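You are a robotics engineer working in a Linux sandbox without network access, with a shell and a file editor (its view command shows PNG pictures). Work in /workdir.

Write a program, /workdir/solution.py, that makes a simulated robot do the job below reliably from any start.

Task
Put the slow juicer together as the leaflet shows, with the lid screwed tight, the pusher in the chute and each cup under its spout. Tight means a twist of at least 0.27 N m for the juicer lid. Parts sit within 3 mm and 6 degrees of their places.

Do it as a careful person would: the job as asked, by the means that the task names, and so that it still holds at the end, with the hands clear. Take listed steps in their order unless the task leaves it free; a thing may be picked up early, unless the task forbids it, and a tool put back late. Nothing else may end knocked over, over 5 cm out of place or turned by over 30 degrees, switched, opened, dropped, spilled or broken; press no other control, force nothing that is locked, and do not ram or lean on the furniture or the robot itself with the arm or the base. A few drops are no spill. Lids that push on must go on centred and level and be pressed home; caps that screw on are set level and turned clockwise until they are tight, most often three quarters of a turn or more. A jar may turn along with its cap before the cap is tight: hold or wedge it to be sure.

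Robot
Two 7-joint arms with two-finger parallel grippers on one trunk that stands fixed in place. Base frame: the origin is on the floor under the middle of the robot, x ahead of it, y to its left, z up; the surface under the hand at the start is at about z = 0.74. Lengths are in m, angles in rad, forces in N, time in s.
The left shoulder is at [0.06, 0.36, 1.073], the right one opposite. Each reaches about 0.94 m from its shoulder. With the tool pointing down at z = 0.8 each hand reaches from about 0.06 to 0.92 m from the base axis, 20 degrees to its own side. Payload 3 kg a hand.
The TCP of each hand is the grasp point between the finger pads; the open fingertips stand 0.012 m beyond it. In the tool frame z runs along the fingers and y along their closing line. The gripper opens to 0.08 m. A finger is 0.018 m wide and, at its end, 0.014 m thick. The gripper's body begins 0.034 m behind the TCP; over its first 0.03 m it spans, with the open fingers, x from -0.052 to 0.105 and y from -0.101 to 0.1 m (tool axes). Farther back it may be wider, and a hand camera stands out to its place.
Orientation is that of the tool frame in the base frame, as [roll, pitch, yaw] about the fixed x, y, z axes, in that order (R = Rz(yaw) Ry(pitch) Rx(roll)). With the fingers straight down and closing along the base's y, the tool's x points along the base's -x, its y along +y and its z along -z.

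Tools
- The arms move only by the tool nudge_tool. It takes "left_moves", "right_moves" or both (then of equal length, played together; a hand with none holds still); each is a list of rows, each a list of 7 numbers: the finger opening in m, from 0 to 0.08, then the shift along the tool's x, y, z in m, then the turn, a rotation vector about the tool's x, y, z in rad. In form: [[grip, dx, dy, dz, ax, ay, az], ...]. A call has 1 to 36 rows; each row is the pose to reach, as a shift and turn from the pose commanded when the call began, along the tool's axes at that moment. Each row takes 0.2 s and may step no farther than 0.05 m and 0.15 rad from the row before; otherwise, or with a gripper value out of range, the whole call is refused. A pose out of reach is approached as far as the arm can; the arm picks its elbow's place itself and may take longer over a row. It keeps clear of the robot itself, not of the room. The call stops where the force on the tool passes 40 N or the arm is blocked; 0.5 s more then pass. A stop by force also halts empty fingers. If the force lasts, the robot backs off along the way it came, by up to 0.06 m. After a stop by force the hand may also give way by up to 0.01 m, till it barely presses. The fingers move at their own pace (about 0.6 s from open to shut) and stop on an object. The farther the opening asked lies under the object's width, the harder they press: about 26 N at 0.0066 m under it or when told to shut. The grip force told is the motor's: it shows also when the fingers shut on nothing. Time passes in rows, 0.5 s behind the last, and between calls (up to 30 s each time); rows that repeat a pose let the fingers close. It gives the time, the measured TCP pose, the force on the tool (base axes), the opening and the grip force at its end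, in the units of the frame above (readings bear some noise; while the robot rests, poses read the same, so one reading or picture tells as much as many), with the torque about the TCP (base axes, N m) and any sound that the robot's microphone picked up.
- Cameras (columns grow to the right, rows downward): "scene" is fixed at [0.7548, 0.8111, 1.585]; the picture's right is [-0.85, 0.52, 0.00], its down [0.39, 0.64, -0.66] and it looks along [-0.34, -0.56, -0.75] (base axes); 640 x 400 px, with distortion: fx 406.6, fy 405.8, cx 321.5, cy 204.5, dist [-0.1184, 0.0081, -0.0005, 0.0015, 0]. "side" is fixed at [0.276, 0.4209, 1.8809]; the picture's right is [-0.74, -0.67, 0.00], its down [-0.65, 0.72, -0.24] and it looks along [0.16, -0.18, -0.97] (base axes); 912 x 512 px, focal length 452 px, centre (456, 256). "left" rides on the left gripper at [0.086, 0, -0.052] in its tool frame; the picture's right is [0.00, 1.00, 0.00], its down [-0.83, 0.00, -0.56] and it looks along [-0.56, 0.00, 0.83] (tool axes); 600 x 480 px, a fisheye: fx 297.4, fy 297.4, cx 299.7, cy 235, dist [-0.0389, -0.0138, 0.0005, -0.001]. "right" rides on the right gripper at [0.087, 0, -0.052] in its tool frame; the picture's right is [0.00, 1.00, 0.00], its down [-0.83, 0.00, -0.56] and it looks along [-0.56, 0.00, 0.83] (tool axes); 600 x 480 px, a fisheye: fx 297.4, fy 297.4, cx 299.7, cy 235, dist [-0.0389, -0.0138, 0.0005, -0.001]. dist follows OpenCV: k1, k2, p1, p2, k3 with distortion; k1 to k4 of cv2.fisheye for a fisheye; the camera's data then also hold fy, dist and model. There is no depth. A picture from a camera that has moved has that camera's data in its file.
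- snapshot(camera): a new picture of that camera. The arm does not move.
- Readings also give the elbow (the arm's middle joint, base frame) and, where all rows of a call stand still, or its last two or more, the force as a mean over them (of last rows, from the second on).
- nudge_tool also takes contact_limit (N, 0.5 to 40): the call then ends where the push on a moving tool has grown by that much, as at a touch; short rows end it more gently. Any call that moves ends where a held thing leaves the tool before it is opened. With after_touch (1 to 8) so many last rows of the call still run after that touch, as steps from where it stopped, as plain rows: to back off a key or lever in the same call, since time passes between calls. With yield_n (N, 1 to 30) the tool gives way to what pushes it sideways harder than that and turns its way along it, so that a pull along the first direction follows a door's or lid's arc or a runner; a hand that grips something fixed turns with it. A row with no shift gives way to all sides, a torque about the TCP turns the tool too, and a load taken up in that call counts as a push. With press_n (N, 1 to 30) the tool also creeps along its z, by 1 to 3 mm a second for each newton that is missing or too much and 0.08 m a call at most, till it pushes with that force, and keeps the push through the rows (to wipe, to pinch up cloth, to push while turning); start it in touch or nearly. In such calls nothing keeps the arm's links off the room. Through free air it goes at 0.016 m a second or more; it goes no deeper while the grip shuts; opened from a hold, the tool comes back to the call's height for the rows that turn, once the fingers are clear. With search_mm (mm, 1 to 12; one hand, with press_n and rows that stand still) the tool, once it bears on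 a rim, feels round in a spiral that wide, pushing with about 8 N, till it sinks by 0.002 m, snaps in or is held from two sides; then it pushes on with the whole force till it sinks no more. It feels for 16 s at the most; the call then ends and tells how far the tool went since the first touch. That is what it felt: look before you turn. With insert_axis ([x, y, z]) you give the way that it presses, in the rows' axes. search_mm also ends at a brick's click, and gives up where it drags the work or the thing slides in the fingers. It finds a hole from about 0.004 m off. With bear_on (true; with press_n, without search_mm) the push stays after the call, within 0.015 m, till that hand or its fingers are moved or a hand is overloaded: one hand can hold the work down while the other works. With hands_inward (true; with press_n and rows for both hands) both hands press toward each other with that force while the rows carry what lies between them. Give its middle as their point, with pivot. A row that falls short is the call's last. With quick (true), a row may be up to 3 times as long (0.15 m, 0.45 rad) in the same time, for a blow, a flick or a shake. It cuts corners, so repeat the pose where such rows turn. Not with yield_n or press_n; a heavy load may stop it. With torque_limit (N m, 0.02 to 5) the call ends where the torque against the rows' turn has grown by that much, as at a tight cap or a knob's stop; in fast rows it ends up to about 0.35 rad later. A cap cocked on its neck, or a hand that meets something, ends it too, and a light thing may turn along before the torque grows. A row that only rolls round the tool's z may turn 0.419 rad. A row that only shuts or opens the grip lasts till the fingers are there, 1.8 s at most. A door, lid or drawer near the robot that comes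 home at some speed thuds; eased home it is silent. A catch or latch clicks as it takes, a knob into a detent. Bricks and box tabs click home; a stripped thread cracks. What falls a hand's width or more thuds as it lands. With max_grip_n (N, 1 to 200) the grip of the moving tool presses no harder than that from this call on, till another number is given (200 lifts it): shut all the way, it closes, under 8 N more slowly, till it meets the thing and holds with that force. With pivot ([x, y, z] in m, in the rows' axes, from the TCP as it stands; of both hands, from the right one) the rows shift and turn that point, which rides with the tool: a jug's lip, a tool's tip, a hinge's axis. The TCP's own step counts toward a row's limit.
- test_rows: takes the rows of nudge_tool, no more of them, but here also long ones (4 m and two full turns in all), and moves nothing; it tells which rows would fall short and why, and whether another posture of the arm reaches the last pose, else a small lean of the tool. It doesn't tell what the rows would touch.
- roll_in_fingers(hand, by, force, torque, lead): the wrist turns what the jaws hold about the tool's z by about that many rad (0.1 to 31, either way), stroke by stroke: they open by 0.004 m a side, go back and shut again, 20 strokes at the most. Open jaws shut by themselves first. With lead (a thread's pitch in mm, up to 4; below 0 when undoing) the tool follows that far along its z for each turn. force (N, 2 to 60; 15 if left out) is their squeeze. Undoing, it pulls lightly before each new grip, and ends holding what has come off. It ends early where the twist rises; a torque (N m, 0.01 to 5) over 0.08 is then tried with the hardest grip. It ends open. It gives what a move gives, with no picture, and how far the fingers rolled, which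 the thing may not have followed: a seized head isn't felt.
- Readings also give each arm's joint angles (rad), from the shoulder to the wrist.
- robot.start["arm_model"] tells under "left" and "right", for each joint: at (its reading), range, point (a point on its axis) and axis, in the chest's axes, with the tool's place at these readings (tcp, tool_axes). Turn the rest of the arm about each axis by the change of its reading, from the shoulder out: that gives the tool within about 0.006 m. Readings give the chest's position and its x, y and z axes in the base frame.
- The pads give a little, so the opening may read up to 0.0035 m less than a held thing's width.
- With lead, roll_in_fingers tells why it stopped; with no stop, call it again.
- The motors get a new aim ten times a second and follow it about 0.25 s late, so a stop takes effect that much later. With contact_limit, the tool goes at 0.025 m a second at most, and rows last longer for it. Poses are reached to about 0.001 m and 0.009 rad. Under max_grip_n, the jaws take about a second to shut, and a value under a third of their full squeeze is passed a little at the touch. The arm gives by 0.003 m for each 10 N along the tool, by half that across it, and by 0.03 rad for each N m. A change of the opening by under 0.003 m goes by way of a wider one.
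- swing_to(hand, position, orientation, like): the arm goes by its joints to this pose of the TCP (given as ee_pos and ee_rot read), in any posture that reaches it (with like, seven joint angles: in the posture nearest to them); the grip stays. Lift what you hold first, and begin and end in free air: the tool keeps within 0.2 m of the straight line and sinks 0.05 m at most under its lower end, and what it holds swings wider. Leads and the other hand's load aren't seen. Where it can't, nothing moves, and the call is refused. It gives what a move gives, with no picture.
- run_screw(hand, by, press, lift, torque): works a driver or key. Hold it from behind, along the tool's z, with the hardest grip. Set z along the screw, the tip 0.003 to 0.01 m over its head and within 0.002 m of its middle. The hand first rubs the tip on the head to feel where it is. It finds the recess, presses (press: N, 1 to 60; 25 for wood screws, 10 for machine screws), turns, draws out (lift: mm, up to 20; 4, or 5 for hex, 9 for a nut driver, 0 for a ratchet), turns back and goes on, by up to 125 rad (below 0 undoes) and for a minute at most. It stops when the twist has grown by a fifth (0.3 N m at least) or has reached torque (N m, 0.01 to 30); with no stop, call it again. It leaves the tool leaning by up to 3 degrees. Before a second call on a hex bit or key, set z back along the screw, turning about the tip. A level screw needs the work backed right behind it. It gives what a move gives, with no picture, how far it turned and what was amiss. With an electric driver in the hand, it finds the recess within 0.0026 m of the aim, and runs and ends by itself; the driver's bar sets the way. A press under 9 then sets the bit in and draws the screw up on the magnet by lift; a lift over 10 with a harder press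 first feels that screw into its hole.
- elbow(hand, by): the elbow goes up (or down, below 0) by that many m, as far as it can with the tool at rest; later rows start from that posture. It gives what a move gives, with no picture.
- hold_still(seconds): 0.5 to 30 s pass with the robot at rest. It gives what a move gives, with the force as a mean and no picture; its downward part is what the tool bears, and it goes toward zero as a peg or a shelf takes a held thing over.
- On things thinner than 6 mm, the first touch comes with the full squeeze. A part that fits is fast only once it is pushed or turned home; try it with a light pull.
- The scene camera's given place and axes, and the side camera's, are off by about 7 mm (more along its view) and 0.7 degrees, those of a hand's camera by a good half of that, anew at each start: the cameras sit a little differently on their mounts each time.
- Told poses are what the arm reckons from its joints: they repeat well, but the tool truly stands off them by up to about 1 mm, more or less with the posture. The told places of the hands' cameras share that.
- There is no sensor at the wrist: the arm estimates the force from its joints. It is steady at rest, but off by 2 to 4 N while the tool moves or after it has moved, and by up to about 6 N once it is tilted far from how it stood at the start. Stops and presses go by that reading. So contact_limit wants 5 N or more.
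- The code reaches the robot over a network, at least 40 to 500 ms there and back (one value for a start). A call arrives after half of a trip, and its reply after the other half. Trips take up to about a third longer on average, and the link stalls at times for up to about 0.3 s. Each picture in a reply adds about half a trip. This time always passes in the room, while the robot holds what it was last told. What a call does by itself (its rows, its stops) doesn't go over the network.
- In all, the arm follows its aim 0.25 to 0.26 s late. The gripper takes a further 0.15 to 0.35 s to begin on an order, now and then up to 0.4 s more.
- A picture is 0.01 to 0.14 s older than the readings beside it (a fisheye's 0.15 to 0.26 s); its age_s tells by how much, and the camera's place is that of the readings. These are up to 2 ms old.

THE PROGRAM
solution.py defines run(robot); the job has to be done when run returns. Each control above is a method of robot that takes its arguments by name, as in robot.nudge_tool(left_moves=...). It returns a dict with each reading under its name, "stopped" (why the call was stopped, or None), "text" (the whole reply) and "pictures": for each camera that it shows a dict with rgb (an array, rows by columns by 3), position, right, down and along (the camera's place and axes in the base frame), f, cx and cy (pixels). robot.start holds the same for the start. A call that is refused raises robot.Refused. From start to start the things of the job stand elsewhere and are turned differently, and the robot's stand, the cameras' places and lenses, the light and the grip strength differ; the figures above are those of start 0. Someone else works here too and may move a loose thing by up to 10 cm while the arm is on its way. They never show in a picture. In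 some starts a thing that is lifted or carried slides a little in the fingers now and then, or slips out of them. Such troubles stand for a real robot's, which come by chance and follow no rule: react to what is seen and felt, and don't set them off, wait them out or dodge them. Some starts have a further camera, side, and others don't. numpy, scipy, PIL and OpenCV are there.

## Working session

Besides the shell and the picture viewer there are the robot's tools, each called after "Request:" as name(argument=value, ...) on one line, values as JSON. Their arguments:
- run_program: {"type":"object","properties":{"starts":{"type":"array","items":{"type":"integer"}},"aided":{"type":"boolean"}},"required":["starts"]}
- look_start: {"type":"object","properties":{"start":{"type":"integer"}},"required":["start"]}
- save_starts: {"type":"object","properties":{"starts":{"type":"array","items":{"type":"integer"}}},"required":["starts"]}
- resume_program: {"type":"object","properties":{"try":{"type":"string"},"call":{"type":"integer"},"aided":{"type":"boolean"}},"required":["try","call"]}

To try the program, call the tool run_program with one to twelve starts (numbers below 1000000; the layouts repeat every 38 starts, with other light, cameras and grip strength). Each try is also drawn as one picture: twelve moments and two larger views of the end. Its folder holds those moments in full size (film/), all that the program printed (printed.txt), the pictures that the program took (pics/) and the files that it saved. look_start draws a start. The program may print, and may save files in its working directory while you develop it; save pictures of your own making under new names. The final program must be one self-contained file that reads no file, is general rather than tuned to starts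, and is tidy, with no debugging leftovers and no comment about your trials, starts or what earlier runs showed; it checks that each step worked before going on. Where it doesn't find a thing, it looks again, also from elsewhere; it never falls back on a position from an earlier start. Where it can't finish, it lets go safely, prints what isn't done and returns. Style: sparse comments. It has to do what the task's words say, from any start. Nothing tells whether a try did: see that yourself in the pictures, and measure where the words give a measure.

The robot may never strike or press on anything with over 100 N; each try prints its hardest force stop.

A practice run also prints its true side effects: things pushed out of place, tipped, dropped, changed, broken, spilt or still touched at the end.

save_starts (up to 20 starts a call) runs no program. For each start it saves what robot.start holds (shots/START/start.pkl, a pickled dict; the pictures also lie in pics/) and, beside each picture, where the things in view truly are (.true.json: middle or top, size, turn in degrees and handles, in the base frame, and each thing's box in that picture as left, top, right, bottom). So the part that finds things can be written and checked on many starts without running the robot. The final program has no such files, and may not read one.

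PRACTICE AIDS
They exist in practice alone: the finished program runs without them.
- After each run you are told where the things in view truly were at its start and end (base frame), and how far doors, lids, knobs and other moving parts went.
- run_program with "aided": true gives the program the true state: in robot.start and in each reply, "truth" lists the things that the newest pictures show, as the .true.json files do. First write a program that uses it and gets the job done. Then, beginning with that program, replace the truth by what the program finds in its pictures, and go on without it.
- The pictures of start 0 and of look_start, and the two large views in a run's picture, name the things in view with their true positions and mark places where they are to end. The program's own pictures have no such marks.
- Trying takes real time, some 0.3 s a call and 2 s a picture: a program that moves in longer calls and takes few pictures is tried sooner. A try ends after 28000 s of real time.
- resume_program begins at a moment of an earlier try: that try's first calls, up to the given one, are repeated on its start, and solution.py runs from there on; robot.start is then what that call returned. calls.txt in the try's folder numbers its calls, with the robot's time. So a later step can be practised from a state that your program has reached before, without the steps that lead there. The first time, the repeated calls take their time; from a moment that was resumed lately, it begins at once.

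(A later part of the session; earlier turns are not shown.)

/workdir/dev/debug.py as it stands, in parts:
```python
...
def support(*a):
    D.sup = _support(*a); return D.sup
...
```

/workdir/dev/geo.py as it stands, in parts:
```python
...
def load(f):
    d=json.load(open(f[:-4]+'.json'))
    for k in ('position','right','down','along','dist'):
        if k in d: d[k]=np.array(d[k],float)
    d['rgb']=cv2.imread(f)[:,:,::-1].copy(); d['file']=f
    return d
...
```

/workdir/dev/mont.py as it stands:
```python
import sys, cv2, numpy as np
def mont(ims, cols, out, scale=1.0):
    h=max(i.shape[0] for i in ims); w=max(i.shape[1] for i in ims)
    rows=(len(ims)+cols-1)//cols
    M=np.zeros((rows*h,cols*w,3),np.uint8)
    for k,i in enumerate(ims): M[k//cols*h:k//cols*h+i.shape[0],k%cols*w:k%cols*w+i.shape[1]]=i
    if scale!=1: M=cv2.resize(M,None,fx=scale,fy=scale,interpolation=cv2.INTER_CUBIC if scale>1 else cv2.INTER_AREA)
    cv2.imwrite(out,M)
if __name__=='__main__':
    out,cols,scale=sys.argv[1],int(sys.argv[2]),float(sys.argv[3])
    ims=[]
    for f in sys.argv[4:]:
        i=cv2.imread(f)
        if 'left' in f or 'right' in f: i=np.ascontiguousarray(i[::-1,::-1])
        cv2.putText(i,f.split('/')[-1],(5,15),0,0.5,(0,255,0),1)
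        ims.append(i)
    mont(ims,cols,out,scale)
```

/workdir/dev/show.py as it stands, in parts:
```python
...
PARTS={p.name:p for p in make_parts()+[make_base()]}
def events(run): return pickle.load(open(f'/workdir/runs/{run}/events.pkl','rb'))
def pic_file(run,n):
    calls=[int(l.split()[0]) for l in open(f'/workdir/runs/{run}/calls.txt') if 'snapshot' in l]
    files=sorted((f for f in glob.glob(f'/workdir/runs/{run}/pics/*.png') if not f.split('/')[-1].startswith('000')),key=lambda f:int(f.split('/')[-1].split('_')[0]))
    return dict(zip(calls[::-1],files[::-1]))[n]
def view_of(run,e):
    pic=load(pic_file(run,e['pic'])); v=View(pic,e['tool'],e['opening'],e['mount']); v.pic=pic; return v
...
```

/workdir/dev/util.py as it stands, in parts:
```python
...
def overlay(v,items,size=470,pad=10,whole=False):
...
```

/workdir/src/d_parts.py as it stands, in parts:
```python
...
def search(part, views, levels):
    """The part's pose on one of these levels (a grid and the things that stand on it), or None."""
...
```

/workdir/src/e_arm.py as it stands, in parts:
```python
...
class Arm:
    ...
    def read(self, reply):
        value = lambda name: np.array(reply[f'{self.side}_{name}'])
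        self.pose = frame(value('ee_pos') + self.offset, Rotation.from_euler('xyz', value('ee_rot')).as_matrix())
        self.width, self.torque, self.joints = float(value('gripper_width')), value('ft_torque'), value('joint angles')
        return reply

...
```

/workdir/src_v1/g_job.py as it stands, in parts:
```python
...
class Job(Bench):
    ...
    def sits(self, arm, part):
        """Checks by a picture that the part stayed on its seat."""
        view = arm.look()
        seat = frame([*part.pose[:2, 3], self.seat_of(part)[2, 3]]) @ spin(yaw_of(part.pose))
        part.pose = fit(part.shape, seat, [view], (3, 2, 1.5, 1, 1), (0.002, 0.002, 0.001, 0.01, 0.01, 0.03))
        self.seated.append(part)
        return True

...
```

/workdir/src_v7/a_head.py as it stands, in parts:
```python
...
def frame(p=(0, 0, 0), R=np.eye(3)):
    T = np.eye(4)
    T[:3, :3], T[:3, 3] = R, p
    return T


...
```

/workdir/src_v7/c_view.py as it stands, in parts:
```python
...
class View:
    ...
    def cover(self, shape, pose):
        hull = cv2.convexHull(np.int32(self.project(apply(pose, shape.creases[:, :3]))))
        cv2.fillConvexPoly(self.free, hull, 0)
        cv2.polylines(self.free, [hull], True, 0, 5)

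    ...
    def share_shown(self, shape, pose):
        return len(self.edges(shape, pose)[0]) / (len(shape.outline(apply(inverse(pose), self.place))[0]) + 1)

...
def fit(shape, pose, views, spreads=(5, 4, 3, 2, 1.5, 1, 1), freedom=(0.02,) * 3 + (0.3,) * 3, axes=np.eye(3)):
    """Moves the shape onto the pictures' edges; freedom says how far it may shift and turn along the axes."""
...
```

```bash
cd /workdir; cat dev/replay.py; cat dev/build.py; cat dev/debug.py; cat /tmp/ed.py
```

```text
"""offline get_bearings on a run's saved pictures"""
from util import *
exec(src('d','e','f','g'))
import os
class Fake:
    class Refused(Exception): pass
    def __init__(s): s.start=pickle.load(open('/workdir/shots/0/start.pkl','rb'))
def files_of(run):
    return sorted((f for f in glob.glob(f'/workdir/runs/{run}/pics/*.png') if not f.split('/')[-1].startswith('000')),key=lambda f:int(f.split('/')[-1].split('_')[0]))
def view_from(job,f):
    pic=load(f); arm=job.arms['right' in os.path.basename(f)]
    v=View(pic,told_pose(pic)@inverse(arm.camera),0.08,arm.mount,list(job.named.values())); v.pic=pic; return v
def bearings(run,search=True):
    job=Job(Fake()); it=iter(files_of(run)); job.shots=[]
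    def look_at(arms,*a,**k):
        job.shots.append(view_from(job,next(it))); return job.shots[-1]
    job.look_at=look_at
    fm=job.find_missing
    def keep(views):
        job.views=views
        if search: fm(views)
    job.find_missing=keep
    job.get_bearings(); job.find_missing=fm
    return job,it
if __name__=='__main__':
    job,it=bearings(sys.argv[1],False)
    for name in SEARCH_ORDER:
        part=job.named[name]; lv=[job.table_level(job.base.pose[:2,3]+[0.04,0],AREA)]
        if 'cup' in name:
            for o in offers(part,job.views,lv):
                if o.score>0.2: print('   ',name,'%.2f'%o.score,'sup %.2f'%support(part.round,o.pose,o.views),part.centre(o.pose),'t%.0f'%np.degrees(tilt_of(o.pose)))
        part.pose=search(part,job.views,lv); print(name,None if part.pose is None else part.centre())
"""build.py [final] | [resume RUN PART] [stop PART]"""
import sys, glob, pickle, base64, zlib
a=sys.argv[1:]
s=''.join(open(f).read() for f in sorted(glob.glob('/workdir/src/*.py')))
if 'final' not in a:
    n,state,start=0,'',''
    if 'resume' in a:
        run,part=a[a.index('resume')+1:][:2]
        n,st=pickle.load(open(f'/workdir/runs/{run}/states.pkl','rb'))[part]
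        state=base64.b64encode(zlib.compress(pickle.dumps(st))).decode()
        s0=pickle.load(open(f'/workdir/shots/{int(run.split("start")[1])%38%20}/start.pkl','rb'))
        start=base64.b64encode(zlib.compress(pickle.dumps({**{k:s0[k] for k in ('arm_model','chest position','chest axes')},'pictures':{c:{k:s0['pictures'][c][k] for k in ('position','right','down','along')} for c in ('left','right')}}))).decode()
        print('resume',run,'call',n)
    stop=a[a.index('stop')+1] if 'stop' in a else ''
    s+=f'\nKNOCK = {a[a.index("knock")+1].split(",") if "knock" in a else []!r}\n'
    s+=f'\nSWAP = {"swap" in a}\n'
    s+=f'\nDROPS = {a[a.index("drop")+1].split(",") if "drop" in a else []!r}\n'
    s+=f'\nRESUME_CALL, RESUME_STATE, START, STOP_AFTER = {n}, {state!r}, {start!r}, {stop!r}\n'+open('/workdir/dev/debug.py').read()
open('/workdir/solution.py','w').write(s); compile(s,'s','exec'); print(len(s.split('\n')),'lines')


# ================= debugging harness (development only)
import pickle, time, base64, traceback, zlib
np.set_printoptions(suppress=True, linewidth=200, precision=3)
TN = {'base': 'slow juicer base', 'bowl': 'juicer bowl', 'cage': 'wiper cage', 'sieve': 'sieve basket', 'seal': 'shaft seal', 'lid': 'juicer lid'}
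class D:
    n = RESUME_CALL; clock = 0.0; depth = 0; truth = {}; events = []; job = None; log = None; states = {}; pic = 0; sup = 0; last = None; calls = []; scores = []
def say(*a):
    print('%3d %5.0f' % (D.n, D.clock), '  ' * D.depth, *a, file=D.log, flush=True)
def mm(v): return np.round(np.array(v) * 1000, 1)
def ps(T): return 'p%s t%.1f y%.0f' % (mm(T[:3, 3] - [0, 0, TABLE]), np.degrees(tilt_of(T)), np.degrees(yaw_of(T)))
def tl(T): return 'p%s lean%.0f y%.0f' % (np.round(mm(T[:3, 3] - [0, 0, TABLE])), 180 - np.degrees(tilt_of(T)), np.degrees(yaw_of(T @ frame(R=DOWN))))
def err(part, pose=None):
    pose = part.pose if pose is None else pose
    if pose is None: return 'None'
    t = D.truth.get(TN.get(part.name, part.name)); s = ps(pose)
    if t: s += ' | err%s true t%s y%s' % (np.round(mm(part.centre(pose) - t['centre'])), t['tilt'], t['yaw'])
    return s
class Spy:
    def __init__(s, robot): s._r = robot; s.start = robot.start; s.Refused = robot.Refused
    def __getattr__(s, name):
        f = getattr(s._r, name)
        def call(**k):
            D.n += 1
            try: r = f(**k)
            except s._r.Refused as e:
                say('REFUSED', name, e); raise
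            D.clock = r.get('clock', D.clock); D.last = r
            if name == 'snapshot':
                D.pic = D.n
                D.truth = {t['name']: t for t in (r.get('truth') or [])}
            if name != 'snapshot':
                D.calls.append((D.n, name, k, {a: b for a, b in r.items() if a not in ('pictures', 'truth', 'text')}))
            side = k.get('hand') or ('left' if 'left_moves' in k else 'right')
            feel = {a: b for a, b in k.items() if not a.endswith('moves')}
            if name != 'snapshot' and name != 'test_rows' and (r.get('stopped') or (feel and name != 'swing_to' and feel != {'contact_limit': 10})):
                extra = [l for l in r['text'].split('\n') if 'sound' in l or 'heard' in l]
                say('.', name if name != 'nudge_tool' else '', feel if name == 'nudge_tool' else np.round(np.array(r[side + '_joint angles']) - k.get('like', 0), 2), 'z%.1f' % ((r[side + '_ee_pos'][2] - TABLE) * 1000), 'F', r[side + '_ft_force'], 'T', r[side + '_ft_torque'], 'w', r[side + '_gripper_width'], (r.get('stopped') or '').replace('the force on the tool changed by as much as was asked', 'CONTACT').split(';')[0][:110], *extra)
            elif name == 'nudge_tool':
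                extra = [l for l in r['text'].split('\n') if 'sound' in l or 'heard' in l or 'short' in l]
                if extra: say('.', *extra)
            return r
        return call
def trace(cls, name, after=None, before=None):
    f = getattr(cls, name)
    def g(*a, **k):
        if before: before(*a, **k)
        D.depth += bool(before)
        try: r = f(*a, **k)
        except Trouble as t:
            if not hasattr(t, 'told'): say('TROUBLE in', name, t, 'sup %.2f' % D.sup); t.told = 1
            raise
        finally: D.depth -= bool(before)
        if after: after(r, *a, **k)
        return r
    setattr(cls, name, g)
def event(kind, view, part, pose):
    D.events.append(dict(kind=kind, pic=view.pic, side=view.side, tool=view.tool, opening=view.opening, mount=inverse(view.told) @ view.pose, name=part.name, pose=pose))
    pickle.dump(D.events, open('events.pkl', 'wb'))
def state(job):
    return dict(poses={p.name: p.pose for p in job.named.values()}, seated=[p.name for p in job.seated], boards=[b.pose for b in job.boards], leaflets=[b.pose for b in job.leaflets],
                arms=[dict(camera=a.camera, offset=a.offset, mount=a.mount, grip=a.grip, parked=a.parked) for a in job.arms])
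def on_assemble(job, part):
    if getattr(D, 'part', None) is not part:
        say('=====', part.name); D.states[part.name] = (D.n, state(job)); pickle.dump(D.states, open('states.pkl', 'wb'))
    D.part = part
def on_look(view, arm, *a):
    view.pic, view.side = D.pic, arm.side
def on_bearings(r, job):
    for p in job.named.values(): say(p.name, err(p))
    for b in job.boards + job.leaflets: say('sheet', ps(b.pose))
    for a in job.arms: say('mount', mm(a.mount[:3, 3]), mm(turn_of(a.mount[:3, :3])))
def on_inspect(views, job, part):
    say('seen', part.name, err(part), 'merit', [round(float(merit(part, part.pose, [v])), 2) for v in views])
    for v in views: event('inspect', v, part, part.pose)
def on_plan(plan, job, part, pose, *a, **k):
    D.plans -= 1
    if D.plans == 0: say('plan', None if plan is None else ('%.1f' % plan.cost, plan.pick.arm.side, tl(pose @ plan.pick.grip), 'seat' if plan.seats else 'RELAY ' + ps(plan.goal), tl(plan.goal @ plan.pick.grip)))
def pre_plan(*a, **k): D.plans += 1
D.plans = 0
_support = support
def support(*a):
    D.sup = _support(*a); return D.sup
def on_take(plan, job, part, *a, **k):
    D.grip = plan.pick.grip; arm = plan.pick.arm
    say('took', part.name, ps(part.pose), 'pre %.2f' % D.sup, 'w %.1f' % (arm.width * 1000), 'q', np.round(arm.joints, 2))
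def follow(shape, expected, others, view, margin, freedom, axes=np.eye(3)):
    poses = [fit(shape, expected, [view], (3, 2, 1.5, 1, 1), freedom, axes)]
    poses += [fit(shape, pose, [view], (10, 8, 6, 4, 3, 2, 1.5, 1, 1), freedom, axes) for pose in [expected] + others]
    scores = np.array([support(shape, pose, [view]) for pose in poses])
    best = scores.argmax() if scores.max() > scores[0] + margin else 0
    D.scores = 's0 %.2f max %.2f k%d' % (scores[0], scores.max(), best)
    return scores[best], poses[best]
def on_gauge(view, job, arm, nested=False):
    part = arm.load; pose = arm.pose @ arm.held; d = arm.held @ D.grip
    say('gaugeN' if nested else 'gauge', err(part, pose), 'slid', mm(apply(arm.held, D.grip[:3, 3])), mm(turn_of(d[:3, :3])).round(), D.scores, 'w %.1f' % (arm.width * 1000))
    event('gauge', view, part, pose)
def on_target(T, job, part, view):
    say('target', mm(T[:2, 3]), 'base', mm(job.base.pose[:2, 3]))
def on_sits(r, job, arm):
    part = D.part
    say('sits', r, err(part), 'off seat', mm(part.pose[:3, 3] - job.seat_of(part)[:3, 3]), D.scores)
    event('sits', D.view, part, part.pose)
def keep_view(view, arm, *a): on_look(view, arm); D.view = view
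trace(Arm, 'look', keep_view)
trace(Job, 'attempt', None, on_assemble)
trace(Job, 'get_bearings', on_bearings)
trace(Job, 'find_base', lambda r, job: say('base', err(job.base, r)))
trace(Job, 'inspect', on_inspect)
trace(Job, 'refresh', lambda r, job, part, views: say('refresh', part.name, r, err(part)))
trace(Job, 'plan', on_plan, pre_plan)
trace(Job, 'take', on_take)
trace(Job, 'gauge', on_gauge)
trace(Job, 'target', on_target)
trace(Job, 'release', on_sits)
trace(Job, 'press_home', lambda r, job, arm, tool: say('pressed', r, 'proud %.1f' % ((arm.pose[2, 3] - tool[2, 3]) * 1000)))
for _n in ('carry', 'put_down', 'insert', 'recover', 'make_room', 'screw', 'find_key', 'grip_afresh'):
    if hasattr(Job, _n): trace(Job, _n, None, (lambda *a, _n=_n, **k: say(_n)) if _n in ('put_down', 'make_room', 'grip_afresh') else None)
if RESUME_STATE:
    def restore(job):
        s = pickle.loads(zlib.decompress(base64.b64decode(RESUME_STATE)))
        for n, T in s['poses'].items(): job.named[n].pose = T
        job.seated = [job.named[n] for n in s['seated']]
        job.boards = [Thing(BOARD_SHAPE, T) for T in s['boards']]; job.leaflets = [Thing(LEAFLET_SHAPE, T) for T in s['leaflets']]
        for a, d in zip(job.arms, s['arms']): a.__dict__.update(d)
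    Job.get_bearings = restore
if DROPS:
    _play = Arm.play; rng = np.random.default_rng(); dropped = set()
    def play(arm, poses, **feel):
        part = arm.load
        if part is not None and len(poses) > 7 and not feel and part.name not in dropped and (DROPS == ['all'] or part.name.split()[0] in DROPS):
            z = np.array([(T @ arm.held)[2, 3] - TABLE for T in poses]); ks = np.flatnonzero(z > 0.07)
            if len(ks):
                dropped.add(part.name); k = min(int(rng.choice(ks)), 33); rows = []
                for i, pose in enumerate(poses[:k + 2]):
                    step = inverse(arm.pose) @ pose
                    rows.append([arm.grip if i < k - 1 else min(0.08, arm.width + 0.008), *step[:3, 3].tolist(), *turn_of(step[:3, :3]).tolist()])
                rows += [rows[-1]] * 2
                if np.linalg.norm(rows[-1][4:]) < 3:
                    say('DROP', part.name, ps(poses[k] @ arm.held))
                    arm.read(arm.robot.nudge_tool(**{arm.side + '_moves': rows[:36]}))
                    return _play(arm, [raised(arm.pose, 0.02), raised(arm.pose, 0.03)] + [raised(arm.pose, 0.03)] * 4)
        return _play(arm, poses, **feel)
    Arm.play = play
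    _attempt = Job.attempt; fails = Counter()
    def go_on(job, part):
        fails[part.name] += 1
        if fails[part.name] > 8 or part.pose is None and fails[part.name] > 1:
            say('GIVEN UP', part.name)
            if part.name in ('bowl', 'cage', 'lid'): raise KeyboardInterrupt
            job.recover(); job.parts.remove(part); return False
        if _attempt(job, part): fails[part.name] = 0; return True
    Job.attempt = go_on
if KNOCK:
    _attempt2 = Job.attempt
    def knocked(job, part):
        if KNOCK and part.name == KNOCK[0]:
            KNOCK.clear()
            for cup in job.parts[:2]:
                say('KNOCK', cup.name); job.seated.remove(cup); job.inspect(cup); job.carry(job.take(cup, seats=False))
            return False
        return _attempt2(job, part)
    Job.attempt = knocked
_gloom = gloom
def gloom(*a):
    g = _gloom(*a); say('gloom %.2f' % g); return g
if SWAP:
    def swapped(r, job):
        if job.base.pose[0, 3] > 0.5:
            a, b = job.parts[:2]; a.pose, b.pose = b.pose, a.pose; say('SWAPPED')
    trace(Job, 'get_bearings', swapped)
_run = run
def run(robot):
    D.log = open('log.txt', 'w'); t0 = time.time()
    spy = Spy(robot)
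    if START:
        s0 = pickle.loads(zlib.decompress(base64.b64decode(START))); spy.start = {**s0, **spy.start, 'pictures': s0['pictures']}
    try: _run(spy)
    except KeyboardInterrupt: pass
    except Exception:
        say(traceback.format_exc()); raise
    pickle.dump(D.calls, open('calls.pkl', 'wb'))
    say('END real %.0f cpu %.0f' % (time.time() - t0, time.process_time()))
def sub(f, a, b, n=1):
    p=f'/workdir/{f}'; s=open(p).read(); assert s.count(a)>=1, ('missing', f, a); assert n==0 or s.count(a)==n, ('count', s.count(a), a); open(p,'w').write(s.replace(a,b))
def between(f, a, b, new):
    p=f'/workdir/{f}'; s=open(p).read(); i=s.index(a); j=s.index(b,i) if b else len(s); open(p,'w').write(s[:i]+new+s[j:])
```

```bash
cd /workdir; cat dev/util.py dev/show.py | head -80; ls -d runs/*/ | wc -l; ls runs/*/events.pkl | wc -l; ls runs/*/events.pkl | cut -d/ -f2 | cut -c1-3 | uniq -c; grep -n -A40 '===== pulp' runs/029_start114/log.txt | head -50
```

```text
import sys, glob, pickle, json, time
sys.path.insert(0,'/workdir/dev')
from geo import load, runpics
from mont import mont
def src(*names):
    return '\n'.join(open(f).read() for n in names for f in sorted(glob.glob(f'/workdir/src/{n}*.py')))
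exec(src('a','b','c'))
# camera in the tool frame, from the start readings
def cam_in_tool(side,start):
    s=pickle.load(open(f'/workdir/shots/{start}/start.pkl','rb')); p=s['pictures'][side]
    T=frame(s[side+'_ee_pos'],Rotation.from_euler('xyz',s[side+'_ee_rot']).as_matrix())
    return inverse(T)@frame(p['position'],np.array([p[k] for k in ('right','down','along')]).T)
def mkview(pic,start,opening=0.08,mount=np.eye(4)):
    side='left' if 'left' in pic['file'] else 'right'
    told=frame(pic['position'],np.array([pic[k] for k in ('right','down','along')]).T)
    v=View(pic,told@inverse(cam_in_tool(side,start)),opening,mount); v.pic=pic; v.side=side
    return v
def overlay(v,items,size=470,pad=10,whole=False):
    es=[(v.project(apply(T,e[0])),e[2]) for S,T in items for e in [v.edges(S,T)]]
    uv=np.vstack([e[0] for e in es]); w=np.concatenate([e[1] for e in es])
    if whole or len(uv)==0: lo=np.zeros(2); k=size/600; sz=(size,int(size*0.8))
    else: lo=uv.min(0)-pad; k=size/(uv.max(0)+pad-lo).max(); sz=(size,size)
    rgb=np.float32(v.pic['rgb'])*(0.6+0.4*v.free[...,None])
    im=cv2.warpAffine(rgb,np.array([[k,0,-k*lo[0]],[0,k,-k*lo[1]]]),sz,flags=cv2.INTER_CUBIC); im=(255*(np.clip(im,0,255)/255.)**0.75).astype(np.uint8)[:,:,::-1].copy()
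    for u,ww in zip((uv-lo)*k,w): cv2.circle(im,(int(round(u[0]*8)),int(round(u[1]*8))),6,(0,255,0) if ww>0.5 else (255,120,0),-1,cv2.LINE_AA,3)
    return np.ascontiguousarray(im[::-1,::-1])
def vec(T): return np.round(np.r_[T[:3,3],turn_of(T[:3,:3])]*1000,1)
np.set_printoptions(suppress=True,linewidth=200,precision=3)
"""show.py RUN kind name|pic... -> v/a.png"""
from util import *
exec(src('d'))
PARTS={p.name:p for p in make_parts()+[make_base()]}
def events(run): return pickle.load(open(f'/workdir/runs/{run}/events.pkl','rb'))
def pic_file(run,n):
    calls=[int(l.split()[0]) for l in open(f'/workdir/runs/{run}/calls.txt') if 'snapshot' in l]
    files=sorted((f for f in glob.glob(f'/workdir/runs/{run}/pics/*.png') if not f.split('/')[-1].startswith('000')),key=lambda f:int(f.split('/')[-1].split('_')[0]))
    return dict(zip(calls[::-1],files[::-1]))[n]
def view_of(run,e):
    pic=load(pic_file(run,e['pic'])); v=View(pic,e['tool'],e['opening'],e['mount']); v.pic=pic; return v
if __name__=='__main__':
    run=sys.argv[1]; ims=[]; seen=set()
    for e in events(run):
        if (str(e['pic']) in sys.argv[2:] or (e['kind'] in sys.argv[2:] and (e['name'] in sys.argv[2:] or len(sys.argv)==3))) and e['pic'] not in seen:
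            seen.add(e['pic']); v=view_of(run,e); im=overlay(v,[(PARTS[e['name']].shape,e['pose'])],size=400,pad=25)
            cv2.putText(im,f"{e['pic']} {e['kind']}",(3,12),0,0.45,(255,255,0),1); ims.append(im)
    mont(ims[:12],min(len(ims),3 if len(ims)<10 else 4),'/workdir/v/a.png')
203
145
      1 011
      8 012
     12 013
      8 014
      4 015
      4 017
     12 018
     12 019
      8 020
      8 021
      5 022
      8 023
      1 024
     12 025
     12 026
      1 027
      1 028
     12 029
      1 032
     12 033
      2 036
      1 041
30: 92   168  ===== pulp cup
31-103   187    refresh pulp cup True p[ 460.3 -323.     7. ] t16.2 y10 | err[-1.  1.  0.] true t16 y4.0
32-103   187    seen pulp cup p[ 460.3 -323.     7. ] t16.2 y10 | err[-1.  1.  0.] true t16 y4.0 merit [0.73, 0.7]
33-103   187    plan ('1.1', 'right', 'p[ 460. -342.   74.] lean16 y10', 'seat', 'p[564.   6.  78.] lean0 y108')
34-109   197    took pulp cup p[ 460.3 -322.8    7.1] t16.2 y10 pre 0.73 w 54.9 q [ 0.17  0.18 -0.12  2.66  0.84  0.41 -0.9 ]
35-111   203    .  {} z126.3 F [0.0, 1.1, 0.6] T [-0.06, -0.23, -0.03] w 0.0 stopped in row 15 (right hand): the held thing left the tool
36-111   203    TROUBLE in carry the pulp cup slipped out of the fingers sup 0.73
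37-118   213    refresh pulp cup True p[ 432.7 -191.6   11.1] t0.0 y28 | err[-1.  0.  0.] true t0 y59.0
38-124   223    refresh pulp cup True p[ 432.8 -191.5   11. ] t0.0 y42 | err[-1.  0. -0.] true t0 y59.0
39-124   223    seen pulp cup p[ 432.8 -191.5   11. ] t0.0 y48 | err[-1.  0. -0.] true t0 y59.0 merit [0.82, 0.69]
40-124   223    plan ('0.9', 'right', 'p[ 433. -192.   81.] lean0 y48', 'seat', 'p[564.   6.  78.] lean0 y108')
41-130   233    took pulp cup p[ 432.8 -191.9   11.1] t0.0 y48 pre 0.66 w 55.4 q [ 0.39  0.16  0.03  2.69  0.01  0.29 -0.43]
42-134   239    gauge p[563.6 -28.3  27. ] t0.0 y107 | err[-1.  0.  1.] true t0 y118.0 slid [ 1.3  0.3 -0.6] [ 6. -6. 11.] s0 0.63 max 0.64 k0 w 55.4
43-134   239    target [564.1   4.9] base [564.   97.9]
44-136   241    gauge p[564.2   4.2  15.3] t0.0 y107 | err[-0.  0.  1.] true t0 y118.0 slid [ 1.8  0.4 -0.9] [ 5. -4. 13.] s0 0.65 max 0.65 k0 w 55.4
45-136   241    target [564.7   5.5] base [564.6  98.5]
46-138   242    gauge p[564.    5.1  14.8] t0.0 y107 | err[-1. -1.  1.] true t1 y118.0 slid [ 1.9  0.4 -0.9] [ 4. -4. 15.] s0 0.65 max 0.65 k0 w 55.4
47-138   242    target [564.3   5.1] base [564.3  98.1]
48-139   245    .  {'contact_limit': 8} z78.0 F [0.3, 0.0, -0.9] T [0.02, 0.01, -0.22] w 0.0554 stopped in row 5 (right hand): CONTACT
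49-140   245    gaugeN p[564.7   4.    9.5] t0.0 y107 | err[-0. -1.  2.] true t1 y118.0 slid [ 2.4  0.4 -1.1] [ 5.  2. 15.] s0 0.67 max 0.68 k0 w 55.4
50-140   245    pressed True proud 1.3
51-143   249    sits True p[564.7   3.3   9.6] t1.1 y107 | err[-1. -1.  2.] true t0 y118.0 off seat [ 0.4 -1.8  1.6] s0 0.75 max 0.75 k0
52-143   249  ===== bowl
53-153   267    refresh bowl True p[585.9 518.4  10.6] t0.0 y-108 | err[-2. -1. -0.] true t0 y-108.0
54-153   267    seen bowl p[585.9 518.4  10.6] t0.0 y-108 | err[-2. -1. -0.] true t0 y-108.0 merit [0.64, 0.65]
55-153   267    plan ('3.0', 'left', 'p[625. 547.  59.] lean0 y-54', 'seat', 'p[593. 137. 153.] lean0 y-36')
56-159   281    took bowl p[586.1 519.1  10.7] t0.0 y-108 pre 0.64 w 3.2 q [-0.53  0.58  0.21  2.03 -0.22  0.55 -1.11]
57-164   291    gauge p[561.3  99.  166.7] t1.9 y-92 | err[-1. -0. -0.] true t0 y-92.0 slid [-0.1  0.5  0.8] [ 0. 21. 28.] s0 0.37 max 0.40 k0 w 3.2
58-164   291    target [563.5  99.9] base [563.5  99.9]
59-166   293    gauge p[563.8 100.8 141.4] t1.6 y-90 | err[-2. -0.  0.] true t1 y-90.0 slid [ 0.6 -0.2  0. ] [-15.   7.  30.] s0 0.45 max 0.46 k0 w 3.2
60-166   293    target [563.5 100. ] base [563.5 100. ]
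61-168   295    gauge p[563.3  99.2 143. ] t1.7 y-90 | err[-2. -0. -0.] true t1 y-90.0 slid [0.6 0.  0.3] [-8.  1. 33.] s0 0.46 max 0.46 k0 w 3.2
62-168   295    target [563.2 100.2] base [563.2 100.2]
63-170   296    gauge p[563.8 100.  141.2] t1.4 y-90 | err[-2. -0.  0.] true t0 y-90.0 slid [ 0.7 -0.   0.2] [-11.   0.  31.] s0 0.47 max 0.48 k0 w 3.2
64-171   300    .  {'contact_limit': 8} z153.5 F [-0.7, 0.3, 3.1] T [0.0, -0.01, -0.04] w 0.0032 
65-172   300    gaugeN p[563.  100.5 105.5] t1.7 y-90 | err[-2.  0.  0.] true t0 y-90.0 slid [0.8 0.1 0.2] [-10.   1.  32.] s0 0.48 max 0.48 k0 w 3.2
66-172   300    pressed True proud -0.1
67-175   304    sits True p[563.4 100.4 105.1] t0.4 y-90 | err[-2.  0.  0.] true t0 y-90.0 off seat [ 0.2  0.2 -0.3] s0 0.60 max 0.60 k0
68-175   304  ===== seal
69-186   324    refresh seal True p[ 595.5 -291.2   11.3] t0.0 y26 | err[-2.  1.  0.] true t0 y-62.0
70-186   324    seen seal p[ 595.5 -291.2   11.3] t0.0 y26 | err[-2.  1.  0.] true t0 y-62.0 merit [0.7, 0.72]
```

```bash
cd /workdir; ls runs/029_start114 runs/029_start114/pics | head -24; cat > dev/t_cupfit.py <<'E'
from show import *
from multiprocessing import Pool
import re
base=PARTS['base']
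def joint(v,B0,cup,C0,zfree):
    B=fit(base.shape,B0,[v],(3,2,1.5,1,1,1),(0.003,0.003,zfree,1e-4,1e-4,0.002))
    S=B@cup.seat
    C=fit(cup.shape,frame([*C0[:2,3],S[2,3]]),[v],(3,2,1.5,1,1,1),(0.004,0.004,1e-5,1e-4,1e-4,1e-3))
    return (C-S)[:2,3]*1000,(B-B0)[:3,3]*1000,support(base.shape,B,[v]),support(cup.shape,C,[v])
def one(run):
    out=[]
    try:
        ev=events(run); st=pickle.load(open(f'/workdir/runs/{run}/states.pkl','rb'))
        if 'seal' not in st or 'juice cup' not in st: return out
    except Exception as e: return out
    for name,nxt in (('juice cup','pulp cup'),('pulp cup','bowl')):
        es=[e for e in ev if e['kind']=='sits' and e['name']==name and e['pic']<=st[nxt][0]]
        if not es: continue
        e=es[-1]; cup=PARTS[name]; B0=st[nxt][1]['poses']['base']
        if np.linalg.norm((e['pose']-B0@cup.seat)[:2,3])>0.006: continue
        def vw(e):
            v=view_of(run,e)
            if e['kind']=='gauge': v.cover(PARTS[e['name']].shape,e['pose'])
            for p in PARTS.values(): p.pose=None
            base.pose=B0; v.screens=[base]; return v
        v=vw(e)
        r=dict(run=run,name=name,pic=e['pic'],eye=(v.place-e['pose'][:3,3])*1000,A=(e['pose']-B0@cup.seat)[:2,3]*1000,B=joint(v,B0,cup,e['pose'],1e-5),C=joint(v,B0,cup,e['pose'],0.003),later=[])
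        seen=set()
        for l in ev:
            if e['pic']<l['pic']<=st['seal'][0]+60 and l['pic'] not in seen and l['kind'] in('sits','inspect'):
                seen.add(l['pic']); pic=load(pic_file(run,l['pic']))
                if np.linalg.norm(np.array(pic['position'])-e['pose'][:3,3])>0.36: continue
                w=vw(l)
                if w.share_shown(cup.shape,e['pose'])<0.8 or w.share_shown(base.shape,B0)<0.4: continue
                r['later'].append(((w.place-e['pose'][:3,3])*1000,joint(w,B0,cup,e['pose'],1e-5),joint(w,B0,cup,e['pose'],0.003)))
        log=open(f'/workdir/runs/{run}/log.txt').read()
        m=re.search(r'^ *%d +\d+ +sits.*?p\[(.*?)\].*?err\[(.*?)\]'%e['pic'],log,re.M); bs=re.findall(r'base p\[(.*?)\].*?err\[(.*?)\]',log)
        if m and bs:
            f=lambda s:np.array(s.split(),float)
            ct=np.round(f(m[1])-f(m[2])); bt=np.round(f(bs[-1][0])-f(bs[-1][1]))
            r['T']=(ct-bt)[:2]-(B0[:3,:3]@cup.seat[:3,3])[:2]*1000
        out.append(r)
    return out
if __name__=='__main__':
    runs=sorted(f.split('/')[-2] for f in glob.glob('/workdir/runs/*/events.pkl') if f.split('/')[-2][:3]>='019')
    with Pool(2) as p: R=sum(p.map(one,runs,1),[])
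    pickle.dump(R,open('/workdir/dev/cupfit.pkl','wb')); print(len(R))
E
cd dev; time OMP_NUM_THREADS=1 python3 t_cupfit.py
```

```text
runs/029_start114:
calls.pkl
calls.txt
events.pkl
film
film.png
log.txt
pics
printed.txt
solution.py
states.pkl

runs/029_start114/pics:
000_left.json
000_left.png
000_right.json
000_right.png
000_scene.json
000_scene.png
000_side.json
000_side.png
010_left.json
010_left.png
018_left.jsonmultiprocessing.pool.RemoteTraceback: 
"""
Traceback (most recent call last):
  File "/workdir/dev/t_cupfit.py", line 31, in one
    seen.add(l['pic']); pic=load(pic_file(run,l['pic']))
                                 ~~~~~~~~^^^^^^^^^^^^^^
  File "/workdir/dev/show.py", line 9, in pic_file
    return dict(zip(calls[::-1],files[::-1]))[n]
           ~~~~~~~~~~~~~~~~~~~~~~~~~~~~~~~~~~^^^
KeyError: 122
"""

The above exception was the direct cause of the following exception:

Traceback (most recent call last):
  File "/workdir/dev/t_cupfit.py", line 46, in <module>
    with Pool(2) as p: R=sum(p.map(one,runs,1),[])
                             ~~~~~^^^^^^^^^^^^
KeyError: 122

real	0m54.697s
user	1m44.260s
sys	0m1.540s
```

```bash
cd /workdir/dev; python3 - <<'E'
s=open('t_cupfit.py').read()
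s=s.replace("if __name__","def safe(run):\n    try: return one(run)\n    except Exception as e: print(run,repr(e)); return []\nif __name__").replace("p.map(one","p.map(safe")
open('t_cupfit.py','w').write(s)
E
time OMP_NUM_THREADS=1 python3 t_cupfit.py
cat > t_cupfit2.py <<'E'
import pickle, numpy as np
np.set_printoptions(suppress=True,linewidth=200,precision=1)
R=pickle.load(open('cupfit.pkl','rb'))
T=[r for r in R if 'T' in r and np.abs(r['T']).max()<6]; print(len(R),len(T))
for name in ('juice cup','pulp cup'):
    t=[r for r in T if r['name']==name]; tt=np.array([r['T'] for r in t])
    print(name,len(t),'truth mean',np.round(tt.mean(0),2),'sd %.2f %.2f'%tuple(tt.std(0)),'max',np.sort(np.linalg.norm(tt,axis=1))[-6:])
    for k in 'ABC':
        e=np.array([r[k] if k=='A' else r[k][0] for r in t]); d=e-tt
        print('  ',k,'est mean %.2f %.2f'%tuple(e.mean(0)),'sd %.2f %.2f'%tuple(e.std(0)),'err mean %.2f %.2f'%tuple(d.mean(0)),'sd %.2f %.2f'%tuple(d.std(0)),'max',np.sort(np.linalg.norm(d,axis=1))[-4:])
    for k in (1,2):
        L=[(np.mean([l[k][0] for l in r['later']],0),r) for r in t if len(r['later'])>=2]
        d=np.array([m-r['T'] for m,r in L]); print('   later',k,len(L),'err mean %.2f %.2f'%tuple(d.mean(0)),'sd %.2f %.2f'%tuple(d.std(0)))
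for r in sorted(R,key=lambda r:-max(np.linalg.norm(r.get('T',0)),np.linalg.norm(r['C'][0])))[:25]:
    print(r['run'],r['name'],r['pic'],'eye',np.round(r['eye']),'T',r.get('T'),'A',r['A'],'B',r['B'][0],'C',r['C'][0],'dz',r['C'][1],'later',np.mean([l[2][0] for l in r['later']],0) if r['later'] else None)
E
python3 t_cupfit2.py
```

```text
025_start83 KeyError(138)
025_start86 KeyError(188)
026_start99 KeyError(189)
033_start124 KeyError(190)
033_start137 KeyError(193)
022_start60 KeyError(122)
022_start61 KeyError(189)
029_start121 KeyError(132)
170
170 154
juice cup 77 truth mean [ 0.1 -0.7] sd 0.63 0.77 max [2.  2.  2.  2.2 2.2 3. ]
   A est mean -0.01 0.17 sd 0.43 0.55 err mean -0.15 0.82 sd 0.61 0.77 max [2.4 2.4 2.5 2.9]
   B est mean 0.06 -0.20 sd 0.38 0.54 err mean -0.08 0.45 sd 0.57 0.51 max [1.9 2.  2.  2. ]
   C est mean 0.07 -0.19 sd 0.38 0.54 err mean -0.07 0.46 sd 0.57 0.50 max [1.9 2.  2.  2. ]
   later 1 32 err mean -0.21 0.46 sd 0.50 0.56
   later 2 32 err mean -0.20 0.45 sd 0.49 0.56
pulp cup 77 truth mean [0.4 0.6] sd 0.67 1.02 max [2.2 2.2 2.2 2.3 2.3 3.2]
   A est mean 0.22 -0.47 sd 0.49 0.90 err mean -0.14 -1.07 sd 0.70 1.22 max [2.7 2.8 3.6 3.9]
   B est mean -0.01 0.18 sd 0.49 1.00 err mean -0.38 -0.42 sd 0.57 0.63 max [2.  2.1 2.3 2.6]
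   C est mean -0.00 0.25 sd 0.47 0.90 err mean -0.36 -0.35 sd 0.58 0.60 max [1.9 1.9 2.2 2.6]
   later 1 39 err mean -0.33 -0.19 sd 0.65 0.60
   later 2 39 err mean -0.35 -0.16 sd 0.66 0.59
029_start114 pulp cup 143 eye [ 28. -80. 177.] T [ 1. -3.] A [ 0.4 -1.8] B [ 0.2 -2.9] C [ 0.1 -2.8] dz [-0.6  3.5  0.1] later [-0.2 -1.9]
026_start89 juice cup 92 eye [ -4.  86. 186.] T [ 0.1 -3. ] A [-0.6 -0.7] B [-0.1 -1. ] C [-0.1 -1.1] dz [-0.1  0.2  0.5] later [-0.2 -1.5]
021_start26 juice cup 108 eye [  3.  86. 186.] T None A [-0.1  0.3] B [0.1 2.6] C [0.1 2.6] dz [-0.  -2.6 -0.5] later [-0.5  2.2]
021_start25 pulp cup 115 eye [ -0. -82. 175.] T None A [-0.5 -0.7] B [-0.4 -2.6] C [-0.4 -2.6] dz [-0.   2.5 -0.3] later [-0.5 -2. ]
019_start40 pulp cup 114 eye [-29. -84. 185.] T [ 1. -2.] A [-0.1  0.2] B [ 0.4 -2.5] C [ 0.5 -2.5] dz [-0.4  2.8  0.5] later [ 0.7 -2. ]
025_start85 pulp cup 111 eye [-31. -80. 188.] T [1.1 2. ] A [-0.2 -0.5] B [0.2 1.1] C [0.2 1.2] dz [-0.1 -1.2 -0.2] later [0.9 1.6]
026_start100 pulp cup 120 eye [ -0. -92. 182.] T [1.1 2. ] A [-0.1  0.6] B [0.1 1.5] C [0.1 1.5] dz [-0.2 -0.2 -0.5] later [0.4 2. ]
029_start116 juice cup 84 eye [  5.  85. 177.] T [ 1. -2.] A [ 0.1 -0.2] B [ 0.6 -0.4] C [ 0.6 -0.4] dz [-0.4  0.3  0.3] later [ 0.8 -1. ]
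019_start52 pulp cup 110 eye [ -4. -87. 181.] T [1. 2.] A [1.  0.5] B [1.3 0.9] C [1.3 0.9] dz [-0.2 -0.1 -0. ] later [0.7 1.1]
023_start63 pulp cup 115 eye [ -6. -90. 186.] T [1. 2.] A [0.1 1.4] B [0.  1.5] C [0.  1.5] dz [ 0.3 -0.  -0.3] later [0.  2.1]
019_start43 pulp cup 126 eye [ -1. -81. 179.] T [0.9 2. ] A [ 0.5 -0.1] B [0.2 1.1] C [0.2 1.1] dz [ 0.  -0.4  0.3] later [0.2 1.6]
022_start65 pulp cup 152 eye [ -3. -91. 168.] T [0.9 2. ] A [0.7 0.1] B [0.4 0.7] C [0.4 0.7] dz [ 0.3  0.1 -0.2] later None
041_start69 pulp cup 138 eye [-24. -96. 130.] T [-1.9  1. ] A [-1.1 -1.2] B [-1.5 -1.3] C [-1.5 -1.2] dz [ 0.7 -0.3 -0.1] later [-1.9 -0.3]
033_start133 juice cup 93 eye [ -5.  91. 190.] T [2.2 0. ] A [0.2 1.4] B [0.5 1. ] C [0.4 1.1] dz [-0.2 -0.  -0.6] later [0.1 1.2]
023_start56 pulp cup 172 eye [ -1. -84. 177.] T [-0.7  2. ] A [ 0.7 -1.3] B [0.1 1. ] C [0.1 0.9] dz [ 0.7 -1.6 -0.7] later [0.6 1.4]
029_start97 pulp cup 134 eye [  0.  49. 218.] T [-0.2 -1. ] A [-0.9 -1. ] B [-1.  -1.7] C [-1.  -1.8] dz [-0.2  0.2 -0.2] later [-0.8 -1.5]
026_start89 pulp cup 126 eye [  1. -88. 180.] T [-0.2  2. ] A [0.2 0. ] B [-0.2  1. ] C [-0.2  1.1] dz [ 0.6 -0.7  0.2] later [-1.9  1. ]
019_start45 juice cup 99 eye [ -1.  87. 177.] T [ 0.1 -2. ] A [0.1 0.9] B [ 0.1 -0. ] C [ 0.1 -0. ] dz [ 0.1  0.5 -0.1] later [-0.2  0.3]
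033_start125 pulp cup 181 eye [  2. -80. 174.] T [-0.1  2. ] A [0.5 0.8] B [-0.1  1.4] C [-0.1  1.4] dz [ 0.7 -0.2  0.3] later [-0.4  1.5]
033_start92 juice cup 89 eye [  0.  82. 178.] T [ 0.1 -2. ] A [ 0.2 -0. ] B [ 0.3 -1.1] C [ 0.3 -1.1] dz [-0.1  1.   0.3] later [ 0.3 -1.8]
026_start95 pulp cup 121 eye [  1. -85. 181.] T [-0. -2.] A [ 0.2 -1.1] B [-0.1 -0.2] C [-0.   0.6] dz [ 0.2 -0.8  1.3] later [ 0.  -1.9]
033_start125 juice cup 150 eye [  2.  85. 181.] T [ 0. -2.] A [ 0.2 -0.4] B [ 0.2 -1.1] C [ 0.2 -1. ] dz [ 0.1  0.2 -0.1] later [ 0.6 -2.2]
020_start47 pulp cup 117 eye [-24. -82. 175.] T [0. 2.] A [-0.3  0.5] B [-0.2  0.9] C [-0.2  0.9] dz [ 0.  -0.4  0.4] later [0.3 1.5]
020_start39 juice cup 84 eye [  0.  84. 181.] T [ 0. -2.] A [0.1 0.5] B [ 0.5 -0.2] C [ 0.5 -0.1] dz [-0.3  0.4 -0.5] later [ 0.1 -0.8]
033_start134 pulp cup 123 eye [ -1.  65. 213.] T [ 0.1 -1. ] A [0.5 0.5] B [-0.6 -1.8] C [-0.6 -1.8] dz [0.9 0.6 0.1] later [-0.6 -3. ]
real	0m53.054s
user	1m43.380s
sys	0m1.095s
```

```bash
cd /workdir/dev; cat > t_cupview.py <<'E'
from show import *
base=PARTS['base']; ims=[]
for run,name in (('029_start114','pulp cup'),('021_start26','juice cup'),('021_start25','pulp cup')):
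    ev=events(run); st=pickle.load(open(f'/workdir/runs/{run}/states.pkl','rb')); nxt='bowl' if name=='pulp cup' else 'pulp cup'
    B=st[nxt][1]['poses']['base']; B00=st['juice cup'][1]['poses']['base']; print(run,'bearings',B00[:2,3]*1000,'running',B[:2,3]*1000)
    es=[e for e in ev if e['name']==name and e['kind'] in('gauge','sits') and e['pic']<=st[nxt][0]]
    for e in (es[-3],es[-1]):
        v=view_of(run,e)
        if e['kind']=='gauge': v.cover(PARTS[name].shape,e['pose'])
        im=overlay(v,[(base.shape,B)],size=600,whole=True); cv2.putText(im,f"{run} {e['pic']} {e['kind']}",(3,12),0,0.45,(255,255,0),1); ims.append(im)
mont(ims,2,'/workdir/v/a.png')
E
python3 t_cupview.py
```

```text
029_start114 bearings [563.837 101.083] running [564.302  98.082]
021_start26 bearings [763.931 -49.806] running [764.563 -49.814]
021_start25 bearings [564.417 -50.204] running [564.605 -52.448]
```

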